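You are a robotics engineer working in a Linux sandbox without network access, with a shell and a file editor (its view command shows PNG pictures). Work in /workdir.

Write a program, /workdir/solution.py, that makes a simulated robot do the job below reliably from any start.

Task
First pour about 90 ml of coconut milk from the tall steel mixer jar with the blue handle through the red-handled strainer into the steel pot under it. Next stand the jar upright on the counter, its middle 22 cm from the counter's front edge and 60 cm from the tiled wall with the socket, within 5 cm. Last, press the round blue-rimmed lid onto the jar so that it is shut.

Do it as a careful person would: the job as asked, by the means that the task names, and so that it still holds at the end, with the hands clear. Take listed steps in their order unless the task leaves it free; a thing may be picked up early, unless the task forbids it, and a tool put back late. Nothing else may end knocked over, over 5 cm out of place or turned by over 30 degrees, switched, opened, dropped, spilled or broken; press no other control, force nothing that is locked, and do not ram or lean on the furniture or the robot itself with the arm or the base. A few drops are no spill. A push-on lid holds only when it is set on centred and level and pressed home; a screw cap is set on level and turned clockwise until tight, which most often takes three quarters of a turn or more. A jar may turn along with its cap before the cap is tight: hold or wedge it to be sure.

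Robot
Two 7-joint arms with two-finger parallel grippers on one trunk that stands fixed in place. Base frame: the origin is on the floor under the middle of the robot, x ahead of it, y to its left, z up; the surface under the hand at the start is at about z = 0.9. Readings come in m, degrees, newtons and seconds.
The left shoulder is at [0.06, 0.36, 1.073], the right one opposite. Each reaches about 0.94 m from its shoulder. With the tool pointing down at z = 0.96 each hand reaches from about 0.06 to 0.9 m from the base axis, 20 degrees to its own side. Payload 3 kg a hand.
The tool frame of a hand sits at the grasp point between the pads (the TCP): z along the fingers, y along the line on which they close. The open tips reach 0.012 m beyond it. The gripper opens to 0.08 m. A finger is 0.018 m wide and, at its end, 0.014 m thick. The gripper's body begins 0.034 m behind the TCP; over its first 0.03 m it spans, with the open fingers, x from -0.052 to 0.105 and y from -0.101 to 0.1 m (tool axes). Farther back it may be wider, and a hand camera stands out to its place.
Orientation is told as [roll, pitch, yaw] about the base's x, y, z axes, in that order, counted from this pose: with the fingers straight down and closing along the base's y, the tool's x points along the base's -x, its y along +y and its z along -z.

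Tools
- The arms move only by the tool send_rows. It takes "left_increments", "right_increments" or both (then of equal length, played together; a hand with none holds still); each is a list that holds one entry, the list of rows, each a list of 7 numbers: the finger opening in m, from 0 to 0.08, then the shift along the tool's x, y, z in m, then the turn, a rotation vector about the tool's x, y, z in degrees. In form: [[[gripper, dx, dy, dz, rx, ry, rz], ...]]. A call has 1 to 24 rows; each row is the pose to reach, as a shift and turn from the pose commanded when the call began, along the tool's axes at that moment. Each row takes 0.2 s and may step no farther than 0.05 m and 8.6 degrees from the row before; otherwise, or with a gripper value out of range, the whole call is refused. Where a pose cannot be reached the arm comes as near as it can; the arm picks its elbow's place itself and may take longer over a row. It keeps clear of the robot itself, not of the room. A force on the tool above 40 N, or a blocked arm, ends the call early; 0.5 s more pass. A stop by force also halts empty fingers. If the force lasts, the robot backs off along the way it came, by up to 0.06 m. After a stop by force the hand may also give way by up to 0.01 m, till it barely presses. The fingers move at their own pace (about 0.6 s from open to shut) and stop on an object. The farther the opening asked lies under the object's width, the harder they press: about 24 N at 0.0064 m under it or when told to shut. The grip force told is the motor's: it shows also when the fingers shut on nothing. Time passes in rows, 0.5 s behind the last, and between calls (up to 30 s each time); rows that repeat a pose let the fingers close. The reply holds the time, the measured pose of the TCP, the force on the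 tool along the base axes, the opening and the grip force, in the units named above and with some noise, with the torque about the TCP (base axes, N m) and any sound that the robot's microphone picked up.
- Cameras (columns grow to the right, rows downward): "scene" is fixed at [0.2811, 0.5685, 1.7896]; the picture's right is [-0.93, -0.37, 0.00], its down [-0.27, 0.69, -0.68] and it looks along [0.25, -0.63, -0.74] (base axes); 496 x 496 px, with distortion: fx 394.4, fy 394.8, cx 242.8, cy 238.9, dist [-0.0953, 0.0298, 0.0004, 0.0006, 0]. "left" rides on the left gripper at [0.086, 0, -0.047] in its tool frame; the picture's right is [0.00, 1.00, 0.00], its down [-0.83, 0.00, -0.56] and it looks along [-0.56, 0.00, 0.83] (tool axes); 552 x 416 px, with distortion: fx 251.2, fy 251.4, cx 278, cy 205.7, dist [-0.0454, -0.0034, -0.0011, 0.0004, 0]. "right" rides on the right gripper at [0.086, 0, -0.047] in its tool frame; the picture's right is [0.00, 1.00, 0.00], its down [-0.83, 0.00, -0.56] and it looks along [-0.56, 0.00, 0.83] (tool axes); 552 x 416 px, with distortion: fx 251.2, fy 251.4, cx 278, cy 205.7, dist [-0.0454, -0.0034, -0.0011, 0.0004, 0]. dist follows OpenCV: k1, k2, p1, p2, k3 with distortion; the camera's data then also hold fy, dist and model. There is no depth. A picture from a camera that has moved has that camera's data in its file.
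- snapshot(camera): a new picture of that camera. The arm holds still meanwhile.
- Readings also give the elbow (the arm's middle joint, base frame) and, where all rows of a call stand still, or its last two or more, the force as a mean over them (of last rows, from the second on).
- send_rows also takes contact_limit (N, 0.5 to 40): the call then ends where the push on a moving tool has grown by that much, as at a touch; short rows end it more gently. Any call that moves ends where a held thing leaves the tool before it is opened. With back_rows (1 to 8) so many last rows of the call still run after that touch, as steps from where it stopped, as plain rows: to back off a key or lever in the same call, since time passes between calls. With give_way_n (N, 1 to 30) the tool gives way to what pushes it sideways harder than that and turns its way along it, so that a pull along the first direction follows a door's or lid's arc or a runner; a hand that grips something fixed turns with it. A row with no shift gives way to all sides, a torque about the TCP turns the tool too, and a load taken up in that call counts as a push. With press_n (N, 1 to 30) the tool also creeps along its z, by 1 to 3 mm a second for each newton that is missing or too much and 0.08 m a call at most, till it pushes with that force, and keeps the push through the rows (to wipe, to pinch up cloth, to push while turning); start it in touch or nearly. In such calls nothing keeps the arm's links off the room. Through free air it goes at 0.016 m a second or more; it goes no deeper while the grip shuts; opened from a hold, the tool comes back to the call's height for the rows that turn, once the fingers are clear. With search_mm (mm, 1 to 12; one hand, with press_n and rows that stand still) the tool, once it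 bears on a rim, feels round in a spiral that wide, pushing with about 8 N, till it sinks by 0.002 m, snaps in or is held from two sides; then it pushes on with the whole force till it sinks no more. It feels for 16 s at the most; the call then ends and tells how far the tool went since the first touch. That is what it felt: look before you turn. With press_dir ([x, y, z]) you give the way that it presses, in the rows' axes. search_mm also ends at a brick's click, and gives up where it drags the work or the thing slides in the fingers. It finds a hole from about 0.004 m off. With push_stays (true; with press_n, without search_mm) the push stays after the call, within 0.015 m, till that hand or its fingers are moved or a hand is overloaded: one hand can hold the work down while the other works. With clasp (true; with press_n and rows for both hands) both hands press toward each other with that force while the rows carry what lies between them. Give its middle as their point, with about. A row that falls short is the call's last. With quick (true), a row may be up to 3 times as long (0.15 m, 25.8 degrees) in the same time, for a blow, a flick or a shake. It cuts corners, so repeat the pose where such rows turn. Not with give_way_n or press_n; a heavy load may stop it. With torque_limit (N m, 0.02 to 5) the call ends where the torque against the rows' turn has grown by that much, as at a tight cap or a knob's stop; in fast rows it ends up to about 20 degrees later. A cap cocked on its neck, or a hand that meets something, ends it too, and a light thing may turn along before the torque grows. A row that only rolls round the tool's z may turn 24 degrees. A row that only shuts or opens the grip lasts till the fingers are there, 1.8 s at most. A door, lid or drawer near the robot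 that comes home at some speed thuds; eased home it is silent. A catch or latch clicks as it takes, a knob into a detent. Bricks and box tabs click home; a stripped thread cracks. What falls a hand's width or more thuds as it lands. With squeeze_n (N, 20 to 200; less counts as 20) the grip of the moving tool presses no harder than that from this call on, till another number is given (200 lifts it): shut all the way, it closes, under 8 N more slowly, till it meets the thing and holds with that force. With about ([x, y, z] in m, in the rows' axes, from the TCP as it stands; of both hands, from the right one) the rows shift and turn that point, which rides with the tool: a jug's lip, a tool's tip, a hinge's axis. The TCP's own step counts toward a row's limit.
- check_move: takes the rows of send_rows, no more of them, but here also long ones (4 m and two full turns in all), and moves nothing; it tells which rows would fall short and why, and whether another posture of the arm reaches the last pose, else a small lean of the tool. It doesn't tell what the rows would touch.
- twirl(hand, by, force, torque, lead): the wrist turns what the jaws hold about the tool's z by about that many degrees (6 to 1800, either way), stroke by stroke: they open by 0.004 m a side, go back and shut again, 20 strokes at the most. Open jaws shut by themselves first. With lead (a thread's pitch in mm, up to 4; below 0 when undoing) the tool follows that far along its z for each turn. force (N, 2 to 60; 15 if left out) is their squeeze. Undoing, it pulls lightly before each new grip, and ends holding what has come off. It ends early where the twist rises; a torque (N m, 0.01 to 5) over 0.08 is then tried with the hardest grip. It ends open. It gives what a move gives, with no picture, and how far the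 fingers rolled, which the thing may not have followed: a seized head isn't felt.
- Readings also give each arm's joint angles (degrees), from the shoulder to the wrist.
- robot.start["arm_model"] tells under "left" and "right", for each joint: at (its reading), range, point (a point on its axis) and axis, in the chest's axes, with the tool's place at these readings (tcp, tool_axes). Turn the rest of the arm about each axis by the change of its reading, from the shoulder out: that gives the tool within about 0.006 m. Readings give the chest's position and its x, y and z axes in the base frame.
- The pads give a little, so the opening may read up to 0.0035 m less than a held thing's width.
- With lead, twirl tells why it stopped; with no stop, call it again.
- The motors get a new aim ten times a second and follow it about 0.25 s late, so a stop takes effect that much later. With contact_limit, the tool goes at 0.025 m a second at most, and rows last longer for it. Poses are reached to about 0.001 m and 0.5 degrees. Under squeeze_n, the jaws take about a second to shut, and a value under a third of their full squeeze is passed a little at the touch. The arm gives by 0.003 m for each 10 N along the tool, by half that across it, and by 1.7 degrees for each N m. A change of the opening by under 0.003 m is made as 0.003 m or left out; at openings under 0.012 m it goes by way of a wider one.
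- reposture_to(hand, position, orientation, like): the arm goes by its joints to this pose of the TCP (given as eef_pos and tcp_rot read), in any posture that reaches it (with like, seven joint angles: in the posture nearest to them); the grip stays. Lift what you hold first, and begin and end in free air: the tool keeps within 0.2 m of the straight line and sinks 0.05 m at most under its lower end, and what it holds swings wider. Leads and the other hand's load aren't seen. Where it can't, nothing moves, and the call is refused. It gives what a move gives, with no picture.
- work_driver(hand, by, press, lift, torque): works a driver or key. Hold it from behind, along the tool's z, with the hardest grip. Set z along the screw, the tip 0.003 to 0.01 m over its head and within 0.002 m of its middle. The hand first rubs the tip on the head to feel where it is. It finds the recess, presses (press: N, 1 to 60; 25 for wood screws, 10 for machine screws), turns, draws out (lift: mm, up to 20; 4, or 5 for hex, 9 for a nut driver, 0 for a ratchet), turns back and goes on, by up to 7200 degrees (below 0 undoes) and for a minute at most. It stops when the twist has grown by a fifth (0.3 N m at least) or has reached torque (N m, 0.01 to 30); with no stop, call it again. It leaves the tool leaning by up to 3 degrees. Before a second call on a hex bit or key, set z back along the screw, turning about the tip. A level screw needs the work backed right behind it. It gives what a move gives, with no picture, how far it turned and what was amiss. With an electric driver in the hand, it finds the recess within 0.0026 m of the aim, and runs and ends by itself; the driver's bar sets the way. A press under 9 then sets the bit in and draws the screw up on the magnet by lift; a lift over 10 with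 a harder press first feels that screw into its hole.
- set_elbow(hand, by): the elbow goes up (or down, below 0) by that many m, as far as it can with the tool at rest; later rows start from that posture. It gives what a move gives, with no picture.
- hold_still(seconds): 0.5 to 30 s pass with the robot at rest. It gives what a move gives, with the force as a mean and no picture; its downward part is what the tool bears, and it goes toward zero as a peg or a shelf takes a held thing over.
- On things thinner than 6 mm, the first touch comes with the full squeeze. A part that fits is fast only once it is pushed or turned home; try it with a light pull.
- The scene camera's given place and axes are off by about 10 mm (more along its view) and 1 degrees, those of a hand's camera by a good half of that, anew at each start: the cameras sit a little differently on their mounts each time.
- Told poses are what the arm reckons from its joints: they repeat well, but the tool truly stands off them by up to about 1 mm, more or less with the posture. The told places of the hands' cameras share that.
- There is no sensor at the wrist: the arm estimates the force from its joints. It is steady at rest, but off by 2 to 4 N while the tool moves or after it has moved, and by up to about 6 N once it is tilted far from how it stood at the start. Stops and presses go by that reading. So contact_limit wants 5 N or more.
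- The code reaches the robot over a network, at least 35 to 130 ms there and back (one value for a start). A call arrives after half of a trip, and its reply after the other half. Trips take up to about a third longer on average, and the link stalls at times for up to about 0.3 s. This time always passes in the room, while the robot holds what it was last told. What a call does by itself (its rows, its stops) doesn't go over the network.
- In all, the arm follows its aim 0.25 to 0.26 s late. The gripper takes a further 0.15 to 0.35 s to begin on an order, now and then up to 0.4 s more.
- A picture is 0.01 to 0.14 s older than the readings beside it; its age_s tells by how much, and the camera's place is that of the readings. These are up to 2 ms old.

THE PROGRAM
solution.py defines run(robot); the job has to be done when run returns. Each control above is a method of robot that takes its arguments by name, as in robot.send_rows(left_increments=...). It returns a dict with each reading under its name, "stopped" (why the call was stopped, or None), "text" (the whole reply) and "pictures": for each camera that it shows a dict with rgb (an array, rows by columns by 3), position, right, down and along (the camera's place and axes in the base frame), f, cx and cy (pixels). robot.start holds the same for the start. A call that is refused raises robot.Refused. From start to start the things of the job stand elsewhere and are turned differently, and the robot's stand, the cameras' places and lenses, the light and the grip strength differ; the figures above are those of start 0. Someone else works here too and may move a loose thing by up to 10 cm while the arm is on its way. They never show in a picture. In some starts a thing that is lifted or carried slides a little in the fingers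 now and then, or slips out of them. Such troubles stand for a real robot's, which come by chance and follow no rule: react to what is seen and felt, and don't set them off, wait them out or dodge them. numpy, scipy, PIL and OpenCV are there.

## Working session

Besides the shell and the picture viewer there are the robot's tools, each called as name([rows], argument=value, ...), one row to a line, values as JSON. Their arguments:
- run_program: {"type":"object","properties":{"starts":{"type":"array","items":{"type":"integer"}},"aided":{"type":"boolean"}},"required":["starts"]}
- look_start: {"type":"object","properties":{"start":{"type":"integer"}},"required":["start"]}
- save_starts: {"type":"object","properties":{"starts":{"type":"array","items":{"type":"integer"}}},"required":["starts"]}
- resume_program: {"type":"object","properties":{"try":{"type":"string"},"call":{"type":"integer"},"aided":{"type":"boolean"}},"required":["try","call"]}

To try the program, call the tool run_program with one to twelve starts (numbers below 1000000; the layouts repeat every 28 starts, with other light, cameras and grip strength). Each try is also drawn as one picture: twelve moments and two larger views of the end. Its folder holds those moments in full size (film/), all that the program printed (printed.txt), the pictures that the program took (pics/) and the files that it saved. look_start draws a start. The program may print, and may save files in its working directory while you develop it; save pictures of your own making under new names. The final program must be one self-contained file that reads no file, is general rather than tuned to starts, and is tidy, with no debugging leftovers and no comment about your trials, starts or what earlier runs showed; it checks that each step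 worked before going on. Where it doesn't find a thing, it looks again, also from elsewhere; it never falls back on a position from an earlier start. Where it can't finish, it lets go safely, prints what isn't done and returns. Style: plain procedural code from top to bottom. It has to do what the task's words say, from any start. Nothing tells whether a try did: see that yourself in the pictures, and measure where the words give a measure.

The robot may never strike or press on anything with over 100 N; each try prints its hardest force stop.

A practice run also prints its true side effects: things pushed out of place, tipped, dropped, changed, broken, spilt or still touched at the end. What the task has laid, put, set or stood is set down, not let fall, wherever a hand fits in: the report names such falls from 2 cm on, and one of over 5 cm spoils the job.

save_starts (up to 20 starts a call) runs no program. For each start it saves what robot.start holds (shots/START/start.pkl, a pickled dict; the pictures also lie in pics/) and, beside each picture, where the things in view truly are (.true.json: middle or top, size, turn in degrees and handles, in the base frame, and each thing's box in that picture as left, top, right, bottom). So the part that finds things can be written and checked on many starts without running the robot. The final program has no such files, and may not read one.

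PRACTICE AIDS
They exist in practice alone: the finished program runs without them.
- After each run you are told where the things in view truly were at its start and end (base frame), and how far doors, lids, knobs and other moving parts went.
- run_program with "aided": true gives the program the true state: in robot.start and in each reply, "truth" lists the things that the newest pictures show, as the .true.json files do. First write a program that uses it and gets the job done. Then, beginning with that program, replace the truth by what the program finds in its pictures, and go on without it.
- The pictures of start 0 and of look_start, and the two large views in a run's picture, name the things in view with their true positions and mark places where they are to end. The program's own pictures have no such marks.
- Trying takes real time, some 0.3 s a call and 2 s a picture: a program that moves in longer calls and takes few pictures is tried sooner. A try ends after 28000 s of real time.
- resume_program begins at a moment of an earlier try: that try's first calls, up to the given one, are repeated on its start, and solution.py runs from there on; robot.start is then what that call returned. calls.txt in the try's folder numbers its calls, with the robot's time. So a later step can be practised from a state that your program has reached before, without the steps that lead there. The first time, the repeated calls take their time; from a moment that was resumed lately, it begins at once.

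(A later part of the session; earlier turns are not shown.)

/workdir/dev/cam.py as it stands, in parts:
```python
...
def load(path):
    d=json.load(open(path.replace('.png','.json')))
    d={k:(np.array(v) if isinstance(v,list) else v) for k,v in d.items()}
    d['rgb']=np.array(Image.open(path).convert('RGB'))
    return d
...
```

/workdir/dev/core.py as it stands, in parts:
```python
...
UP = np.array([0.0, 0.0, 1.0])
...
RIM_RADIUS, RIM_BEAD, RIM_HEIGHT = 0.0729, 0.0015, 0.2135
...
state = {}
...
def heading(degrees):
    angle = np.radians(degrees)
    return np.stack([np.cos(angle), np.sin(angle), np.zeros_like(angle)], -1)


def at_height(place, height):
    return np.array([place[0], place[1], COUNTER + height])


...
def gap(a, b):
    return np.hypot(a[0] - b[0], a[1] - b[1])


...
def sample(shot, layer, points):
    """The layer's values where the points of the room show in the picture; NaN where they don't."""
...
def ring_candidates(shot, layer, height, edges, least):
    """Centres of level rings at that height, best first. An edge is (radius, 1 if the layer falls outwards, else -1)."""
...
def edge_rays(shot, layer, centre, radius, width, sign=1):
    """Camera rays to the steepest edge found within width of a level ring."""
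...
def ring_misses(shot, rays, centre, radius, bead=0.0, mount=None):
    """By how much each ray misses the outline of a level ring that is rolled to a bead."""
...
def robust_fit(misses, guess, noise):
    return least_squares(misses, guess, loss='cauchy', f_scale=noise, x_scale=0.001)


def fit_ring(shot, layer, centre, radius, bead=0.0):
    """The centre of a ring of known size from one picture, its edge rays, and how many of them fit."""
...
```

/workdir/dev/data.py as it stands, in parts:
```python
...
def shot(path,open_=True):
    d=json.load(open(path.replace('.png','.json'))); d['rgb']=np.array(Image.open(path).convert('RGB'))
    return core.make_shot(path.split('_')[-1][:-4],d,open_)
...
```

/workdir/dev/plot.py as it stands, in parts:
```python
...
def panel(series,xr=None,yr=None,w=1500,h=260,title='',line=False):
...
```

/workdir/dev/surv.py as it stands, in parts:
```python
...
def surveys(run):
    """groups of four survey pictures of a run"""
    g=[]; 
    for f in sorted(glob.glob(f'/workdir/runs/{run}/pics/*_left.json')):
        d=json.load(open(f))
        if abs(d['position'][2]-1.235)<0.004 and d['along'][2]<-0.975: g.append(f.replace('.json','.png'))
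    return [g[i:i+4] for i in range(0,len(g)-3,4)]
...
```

View /workdir/dev/z0.png

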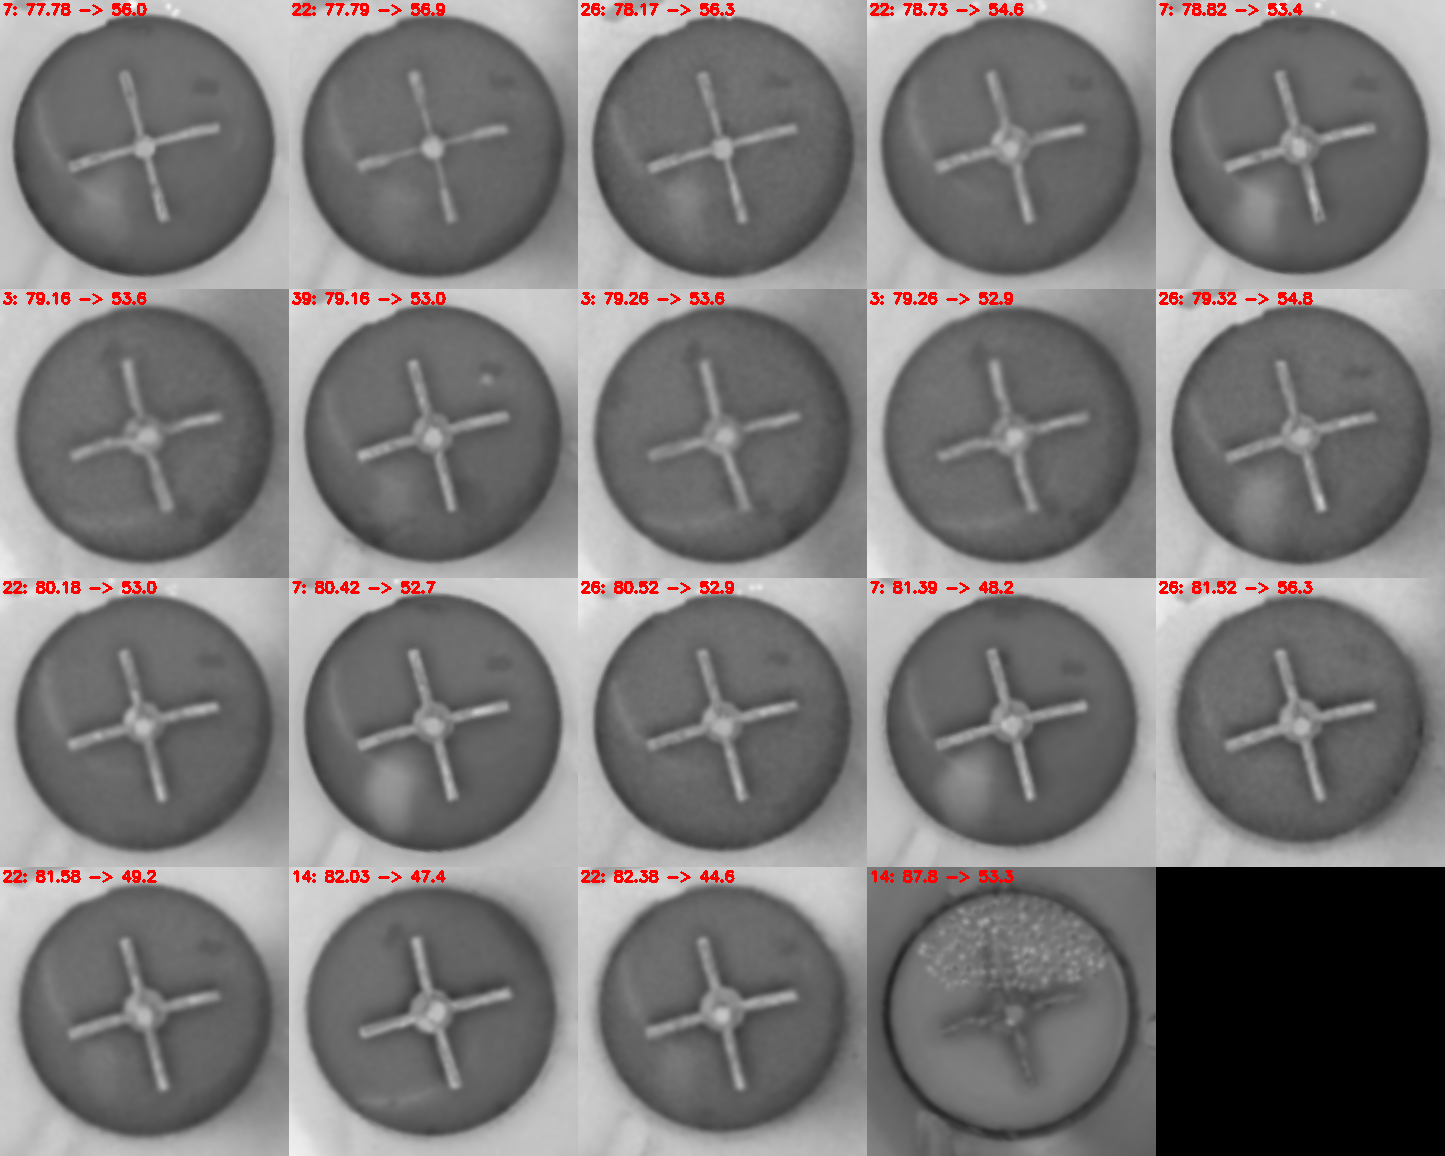

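```bash
cd /workdir; h(){ awk -v a=$2 -v b=$3 '$1>=a && $1<=b && $2=="read_stripe"' runs/019_start$1/log.txt | tr -d '(),[]' | awk '{printf "%s: l%.2f z%s r%s p%s T%.2f | ", $1,$3,$5,$9,$8,$3+$9} END{print "\n"}'; }; h 7 353 412; h 7 235 295; h 7 470 530; h 39 160 225; h 26 344 400; h 22 246 305
```

```text
353: l3.34 z-1.0 r0.1 p0.0 T3.44 | 355: l4.07 z-1.0 r-2.6 p0.2 T1.47 | 361: l4.12 z-1.0 r26.1 p0.0 T30.22 | 363: l4.10 z-1.0 r26.5 p0.1 T30.60 | 366: l2.98 z-0.5 r62.9 p0.1 T65.88 | 370: l2.19 z0.5 r68.2 p0.0 T70.39 | 371: l2.00 z0.5 r71.2 p0.2 T73.20 | 372: l2.00 z0.5 r71.2 p0.0 T73.20 | 376: l2.01 z0.5 r74.2 p0.1 T76.21 | 379: l1.88 z1.0 r76.2 p0.0 T78.08 | 381: l1.78 z1.0 r77.4 p-0.1 T79.18 | 386: l1.78 z1.0 r77.4 p-0.1 T79.18 | 391: l1.77 z1.0 r77.4 p-0.1 T79.17 | 395: l1.75 z1.0 r77.4 p-0.1 T79.15 | 398: l1.60 z1.0 r71.7 p0.1 T73.30 | 401: l1.53 z1.0 r68.7 p0.0 T70.23 | 404: l1.31 z1.0 r66.8 p0.1 T68.11 | 407: l1.43 z1.0 r29.4 p0.0 T30.83 | 

235: l3.71 z-0.5 r0.5 p-0.5 T4.21 | 238: l4.27 z0.0 r-3.7 p0.3 T0.57 | 243: l4.25 z0.0 r25.8 p0.0 T30.05 | 245: l4.26 z0.0 r25.7 p-0.1 T29.96 | 249: l2.99 z0.5 r63.0 p0.2 T65.99 | 252: l2.27 z1.5 r66.1 p0.1 T68.37 | 253: l1.84 z1.5 r70.0 p-0.1 T71.84 | 254: l1.84 z1.5 r69.9 p0.0 T71.74 | 258: l1.79 z1.5 r72.6 p-0.2 T74.39 | 262: l1.74 z1.5 r75.5 p0.0 T77.24 | 264: l1.73 z1.5 r75.6 p-0.2 T77.33 | 266: l1.73 z2.0 r76.3 p-0.2 T78.03 | 271: l1.68 z2.0 r76.3 p-0.2 T77.98 | 276: l1.66 z2.0 r76.3 p-0.2 T77.96 | 280: l1.65 z2.0 r76.3 p-0.2 T77.95 | 282: l0.53 z3.0 r70.4 p0.1 T70.93 | 286: l0.52 z3.0 r68.3 p0.1 T68.82 | 289: l0.23 z3.0 r66.8 p0.1 T67.03 | 294: l0.30 z3.0 r30.1 p-0.2 T30.40 | 

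470: l2.69 z-1.0 r0.1 p-0.1 T2.79 | 472: l3.79 z-1.0 r-2.7 p0.0 T1.09 | 478: l3.83 z-1.0 r26.2 p-0.1 T30.03 | 480: l3.82 z-1.0 r26.2 p-0.1 T30.02 | 483: l2.97 z-0.5 r64.1 p0.1 T67.07 | 486: l2.67 z-0.5 r67.2 p0.2 T69.87 | 488: l2.34 z0.0 r72.2 p-0.1 T74.54 | 489: l2.32 z0.0 r72.1 p-0.1 T74.42 | 493: l2.35 z0.0 r75.1 p-0.1 T77.45 | 497: l2.29 z0.0 r77.2 p-0.2 T79.49 | 499: l2.29 z0.0 r77.7 p-0.1 T79.99 | 501: l2.26 z0.0 r77.7 p-0.1 T79.96 | 503: l2.21 z0.0 r78.4 p-0.2 T80.61 | 507: l2.21 z0.0 r78.4 p-0.2 T80.61 | 512: l2.18 z0.0 r78.4 p-0.2 T80.58 | 517: l2.16 z0.0 r78.4 p-0.2 T80.56 | 518: l1.89 z0.5 r72.3 p0.1 T74.19 | 522: l1.79 z0.5 r68.2 p0.0 T69.99 | 526: l1.50 z1.0 r66.3 p0.0 T67.80 | 529: l1.62 z1.0 r29.3 p0.0 T30.92 | 

163: l3.24 z0.0 r0.2 p0.0 T3.44 | 165: l4.45 z0.0 r-3.0 p0.1 T1.45 | 168: l4.44 z0.0 r25.6 p0.1 T30.04 | 171: l4.41 z0.0 r26.0 p0.0 T30.41 | 175: l3.61 z0.5 r62.5 p0.1 T66.11 | 177: l3.18 z1.0 r65.6 p-0.1 T68.78 | 179: l2.90 z1.0 r68.6 p-0.2 T71.50 | 180: l2.90 z1.0 r68.6 p-0.2 T71.50 | 184: l2.89 z1.0 r72.0 p-0.2 T74.89 | 188: l2.82 z1.5 r75.0 p-0.1 T77.82 | 191: l2.77 z1.5 r76.2 p-0.2 T78.97 | 193: l2.76 z1.5 r76.2 p-0.2 T78.96 | 195: l2.75 z1.5 r76.9 p-0.1 T79.65 | 200: l2.74 z1.5 r76.9 p-0.1 T79.64 | 204: l2.75 z1.5 r76.9 p-0.1 T79.65 | 209: l2.74 z1.5 r76.9 p-0.1 T79.64 | 211: l2.54 z1.5 r69.4 p0.2 T71.94 | 215: l2.52 z1.5 r66.5 p-0.2 T69.02 | 219: l2.42 z1.5 r64.2 p0.1 T66.62 | 222: l2.45 z1.5 r28.6 p-0.1 T31.05 | 

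344: l0.03 z-1.5 r-0.1 p0.1 T-0.07 | 346: l0.15 z-1.5 r0.0 p0.1 T0.15 | 352: l0.09 z-1.5 r29.9 p0.0 T29.99 | 354: l0.11 z-1.5 r29.9 p-0.1 T30.01 | 357: l0.01 z-1.5 r67.1 p-0.1 T67.11 | 360: l0.02 z-1.5 r70.8 p0.3 T70.82 | 361: l0.03 z-1.5 r72.9 p-0.1 T72.93 | 362: l0.03 z-1.5 r72.9 p-0.1 T72.93 | 366: l0.06 z-1.5 r76.0 p-0.1 T76.06 | 370: l0.10 z-1.5 r78.1 p0.1 T78.20 | 372: l0.13 z-1.5 r78.7 p-0.3 T78.83 | 374: l0.14 z-1.5 r79.3 p-0.2 T79.44 | 379: l0.12 z-1.5 r79.3 p-0.2 T79.42 | 383: l0.12 z-1.5 r79.3 p-0.2 T79.42 | 388: l0.11 z-1.5 r79.3 p-0.2 T79.41 | 390: l0.01 z-1.5 r72.8 p0.2 T72.81 | 393: l0.00 z-1.5 r70.1 p-0.3 T70.10 | 396: l-0.01 z-1.5 r68.1 p0.3 T68.09 | 399: l0.06 z-1.0 r30.3 p-0.3 T30.36 | 

246: l3.08 z-0.5 r0.0 p-0.1 T3.08 | 248: l4.73 z0.0 r-2.9 p0.3 T1.83 | 253: l4.79 z0.0 r25.1 p-0.5 T29.89 | 255: l4.77 z0.0 r25.7 p0.0 T30.47 | 258: l3.51 z0.5 r61.9 p0.0 T65.41 | 262: l2.88 z1.0 r67.2 p0.1 T70.08 | 264: l2.65 z1.5 r69.9 p-0.1 T72.55 | 265: l2.65 z1.5 r69.8 p-0.1 T72.45 | 269: l2.54 z1.5 r72.9 p0.0 T75.44 | 273: l2.38 z1.5 r75.4 p0.2 T77.78 | 276: l2.37 z1.5 r76.1 p0.2 T78.47 | 278: l2.30 z1.5 r76.7 p0.0 T79.00 | 283: l2.29 z1.5 r76.7 p0.0 T78.99 | 288: l2.26 z1.5 r76.7 p0.0 T78.96 | 292: l2.24 z1.5 r76.7 p0.0 T78.94 | 295: l-0.19 z4.0 r70.6 p0.1 T70.41 | 299: l-0.17 z4.0 r70.2 p0.0 T70.03 | 302: l-0.23 z4.0 r67.9 p0.0 T67.67 | 305: l-0.01 z4.0 r31.2 p0.0 T31.19 | 
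```

```bash
cd /workdir/dev; cat > t6.py <<'E'
from surv import *
import pickle
RR=pickle.load(open('levels.pkl','rb'))
def profile(files,jar,m,h=0.058):
    state['mount']['left']=m; r=np.arange(0.004,0.042,0.0005); a=np.arange(0,360,1.0); P=[]
    for f in files:
        s=shot(f); c=fit_ring(s,'light',jar['rim'],RIM_RADIUS,RIM_BEAD)[0]+(h-RIM_HEIGHT)*UP
        pts=c+r[:,None,None]*heading(a+jar['bearing']); side=0.0045*heading(a+jar['bearing']+90)
        v=np.abs(sample(s,'light',pts)-0.5*(sample(s,'light',pts+side)+sample(s,'light',pts-side)))
        P.append(v.reshape(len(r),4,90))
    P=np.nan_to_num(np.array(P)); best=P[:,44:56].mean((0,1,2)).argmax()
    w=np.arange(best-4,best+5)%90
    return 1000*r,P[...,w].max(-1).mean((0,2)),best
S=[];rows=[]
for run,t,files,jar,m in sorted([r for r in RR if r[3] and r[3]['level']>0.0555 and (r[1] or 0)<80],key=lambda r:r[3]['level']):
    r,p,b=profile(files,jar,m); base=np.percentile(p,10) if jar['level']>0.0575 else 0.03; pk=p.max(); i=p[20:].argmax()+20; half=(p[i]+p[-3:].mean())/2
    lo=i; 
    while lo>0 and p[lo]>half: lo-=1
    hi=i
    while hi<len(p)-1 and p[hi]>half: hi+=1
    print(run,t,round(1000*jar['level'],2),b,r[lo],r[hi],r[hi]-r[lo]); S.append((r,p/p[i]))
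out([panel(S[i:i+7],line=True,yr=(0,1.2)) for i in range(0,len(S),7)])
E
python3 t6.py
```

```text
019_start7 77.78 56.01 14 4.0 34.50000000000003 30.50000000000003
019_start26 78.17 56.29 16 4.0 34.50000000000003 30.50000000000003
019_start22 77.79 56.87 15 19.500000000000014 34.50000000000003 15.000000000000014
019_start22 None 57.14 15 19.500000000000014 34.50000000000003 15.000000000000014
019_start22 None 57.47 14 19.500000000000014 34.50000000000003 15.000000000000014
019_start22 None 57.57 14 20.000000000000014 34.00000000000003 14.000000000000014
017_start14 None 57.85 14 21.500000000000014 34.50000000000003 13.000000000000014
017_start14 None 58.17 15 21.500000000000014 34.50000000000003 13.000000000000014
019_start7 76.85 58.37 15 22.500000000000018 34.50000000000003 12.00000000000001
019_start26 76.78 58.44 16 22.500000000000018 34.50000000000003 12.00000000000001
019_start26 None 58.99 14 25.500000000000018 34.00000000000003 8.50000000000001
019_start26 None 59.15 15 25.500000000000018 34.00000000000003 8.50000000000001
019_start39 None 59.33 14 25.500000000000018 34.50000000000003 9.00000000000001
019_start39 None 59.35 14 25.500000000000018 34.00000000000003 8.50000000000001
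019_start39 None 59.36 14 25.500000000000018 34.00000000000003 8.50000000000001
019_start26 None 59.45 15 25.000000000000018 34.00000000000003 9.00000000000001
019_start7 None 59.73 14 26.50000000000002 34.50000000000003 8.000000000000007
019_start7 None 59.74 14 26.50000000000002 34.50000000000003 8.000000000000007
018_start3 None 60.36 15 28.00000000000002 34.00000000000003 6.000000000000007
018_start3 None 60.38 14 27.50000000000002 34.00000000000003 6.500000000000007
```

View /workdir/dev/z0.png

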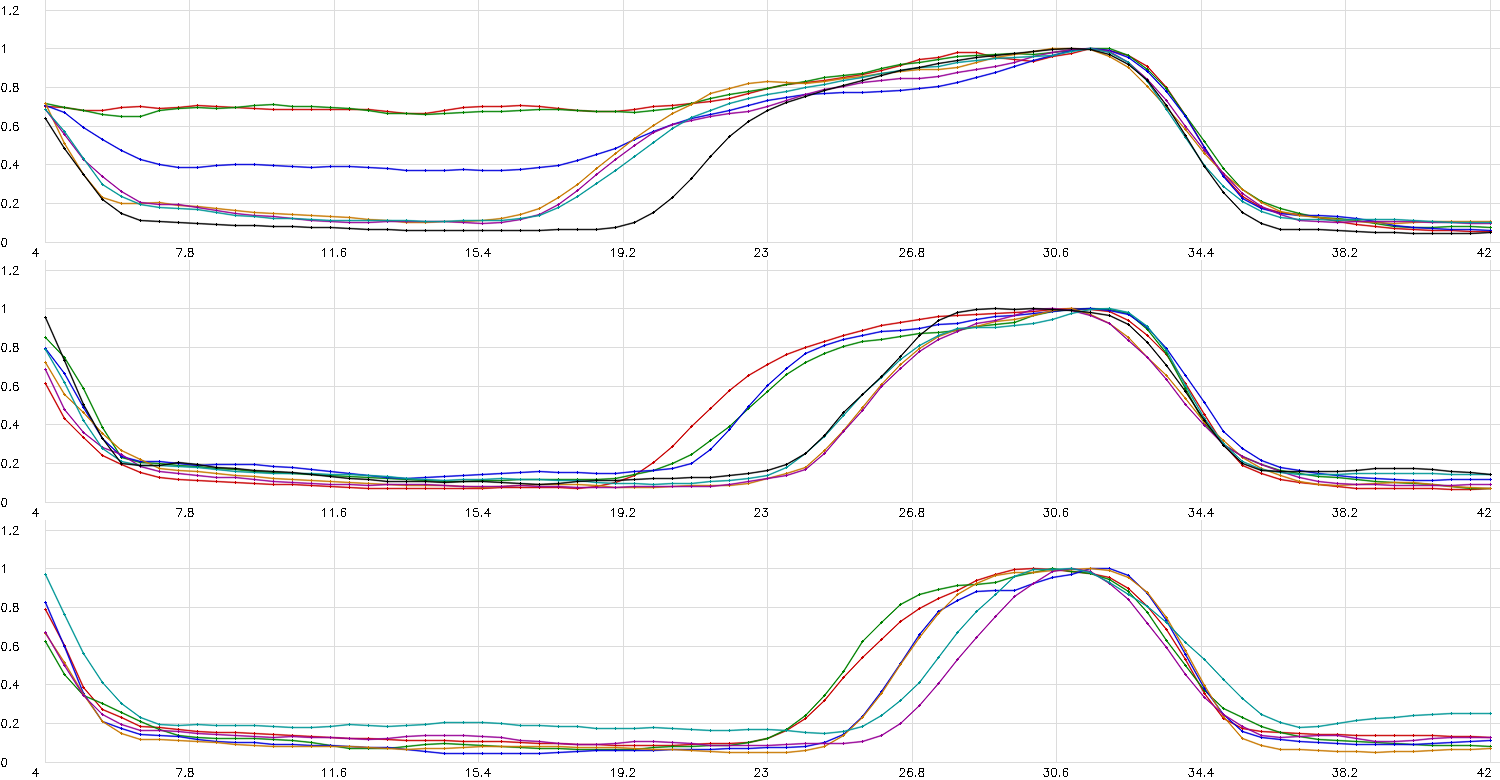

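```bash
cd /workdir/dev; cat > t7.py <<'E'
from surv import *
import pickle
RR=pickle.load(open('levels.pkl','rb'))
run,t,files,jar,m=RR[-1]; state['mount']['left']=m
shots=[shot(f) for f in files]; rims=[fit_ring(s,'light',jar['rim'],RIM_RADIUS,RIM_BEAD)[0] for s in shots]
g=np.arange(-0.05,0.05,0.0004); X,Y=np.meshgrid(g,g,indexing='ij'); b=jar['bearing']; mask=(X<-0.02)&(np.hypot(X,Y)<0.047)&(np.abs(Y-(-0.26*X)*-1)>0.006)
res=[]
for h in np.arange(0.036,0.054,0.001):
    V=[sample(s,'light',r+(h-RIM_HEIGHT)*UP+X[...,None]*heading(b)+Y[...,None]*heading(b+90)) for s,r in zip(shots,rims)]
    V=[(v-ndimage.gaussian_filter(v,5))[mask] for v in V]; C=np.corrcoef(V); res.append((round(h*1000),round(C[0,1],2),round(C[2,3],2)))
print([tuple(map(float,r)) for r in res])
for run in ('019_start22','019_start26'):
  for files in surveys(run)[:3]:
    state['mount']['left']=np.zeros(6)
    shots=[shot(f) for f in files]; rim=at_height(np.mean([s['place'] for s in shots],0),RIM_HEIGHT); edges=[];n=[]
    for s in shots:
        seen=[c for c in ring_candidates(s,'light',RIM_HEIGHT,[(RIM_RADIUS+RIM_BEAD,1)],0.25) if gap(c,rim)<0.04]
        c,r,k=fit_ring(s,'light',seen[0] if seen else rim,RIM_RADIUS,RIM_BEAD); n.append((len(seen),seen and np.round(1000*(seen[0]-rim)).tolist(),int(k)))
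    print(run,n)
E
python3 t7.py; head -12 ../runs/019_start22/log.txt
```

```text
[(36.0, -0.15, -0.07), (37.0, -0.14, -0.05), (38.0, -0.09, -0.02), (39.0, -0.02, 0.03), (40.0, 0.09, 0.1), (41.0, 0.22, 0.19), (42.0, 0.35, 0.29), (43.0, 0.48, 0.41), (44.0, 0.58, 0.52), (45.0, 0.62, 0.59), (46.0, 0.61, 0.62), (47.0, 0.54, 0.58), (48.0, 0.42, 0.49), (49.0, 0.29, 0.36), (50.0, 0.16, 0.2), (51.0, 0.05, 0.06), (52.0, -0.02, -0.05), (53.0, -0.05, -0.12)]
019_start22 [(0, [], 87), (0, [], 85), (0, [], 103), (0, [], 81)]
019_start22 [(0, [], 105), (0, [], 88), (0, [], 108), (0, [], 84)]
019_start22 [(0, [], 106), (0, [], 84), (0, [], 102), (0, [], 81)]
019_start26 [(0, [], 77), (0, [], 114), (0, [], 119), (0, [], 97)]
019_start26 [(0, [], 65), (0, [], 109), (0, [], 119), (0, [], 98)]
019_start26 [(0, [], 62), (0, [], 105), (0, [], 120), (0, [], 100)]
9 park_by_wall [[0.3797, -0.644, 0.9], [-0.0127, -0.9999, 0.0]]
15 find ('jar', [0.442, 0.038, 1.1135])
30 survey_jar (None, [0.0, 0.0, 0.0, 0.0, 0.0, 0.0])
39 find ('jar', [0.442, 0.036, 1.1135])
54 survey_jar (None, [0.0, 0.0, 0.0, 0.0, 0.0, 0.0])
62 find ('jar', [0.442, 0.038, 1.1135])
79 milk_level 0.0576
79 survey_jar ({'rim': [0.4508, 0.03356, 1.1135], 'bearing': 32.41981, 'level': 0.05757}, [3.3, 5.2, 8.1, 1.6, -1.4, -6.9])
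88 find_goal [0.4807, -0.0453, 0.9]
97 find ('pot with the strainer', [0.862, 0.212, 1.0])
104 fit_ring ([-0.0, -0.2, -0.6], 85)
109 read_stripe (0.06, [14.4, -3.5], 0.08, [-57.6, -0.1, 0.0])
```

```bash
cd /workdir/dev; cat > t8.py <<'E'
from surv import *
import pickle
RR=pickle.load(open('levels.pkl','rb')); rng=np.random.default_rng(0)
def fr(shot, layer, centre, radius, bead, widths):
    for width in widths:
        rays = edge_rays(shot, layer, centre, radius + bead, width)
        if len(rays) < 30: return centre, rays, 0
        fit = robust_fit(lambda guess: ring_misses(shot, rays, guess, radius, bead), centre, width / 8)
        centre = fit.x
    return centre, rays, np.sum(np.abs(fit.fun) < 0.001)
W=[(0.012,0.006,0.003),(0.024,0.012,0.006,0.003),(0.024,0.016,0.008,0.004,0.003)]
bad=np.zeros((3,len(W)),int); N=0; low=[]
for run,t,files,jar,m in RR[::2]:
    for f in files:
        s=shot(f); state['mount']['left']=np.zeros(6); N+=1
        state['mount']['left']=m; good=fit_ring(s,'light',jar['rim'],RIM_RADIUS,RIM_BEAD); low.append(int(good[2]))
        for i,e in enumerate((0.01,0.017,0.025)):
            g=jar['rim']+e*heading(rng.uniform(0,360))+rng.uniform(-0.01,0.01)*UP
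            for k,w in enumerate(W):
                c,_,n=fr(s,'light',g,RIM_RADIUS,RIM_BEAD,w); bad[i,k]+=np.linalg.norm(c-good[0])>0.0015 or n<60
print(N,bad,sorted(low)[:10])
E
python3 t8.py
```

```text
80 [[ 9  6  4]
 [43  3  4]
 [79 22 19]] [54, 69, 77, 84, 84, 88, 88, 90, 91, 92]
```

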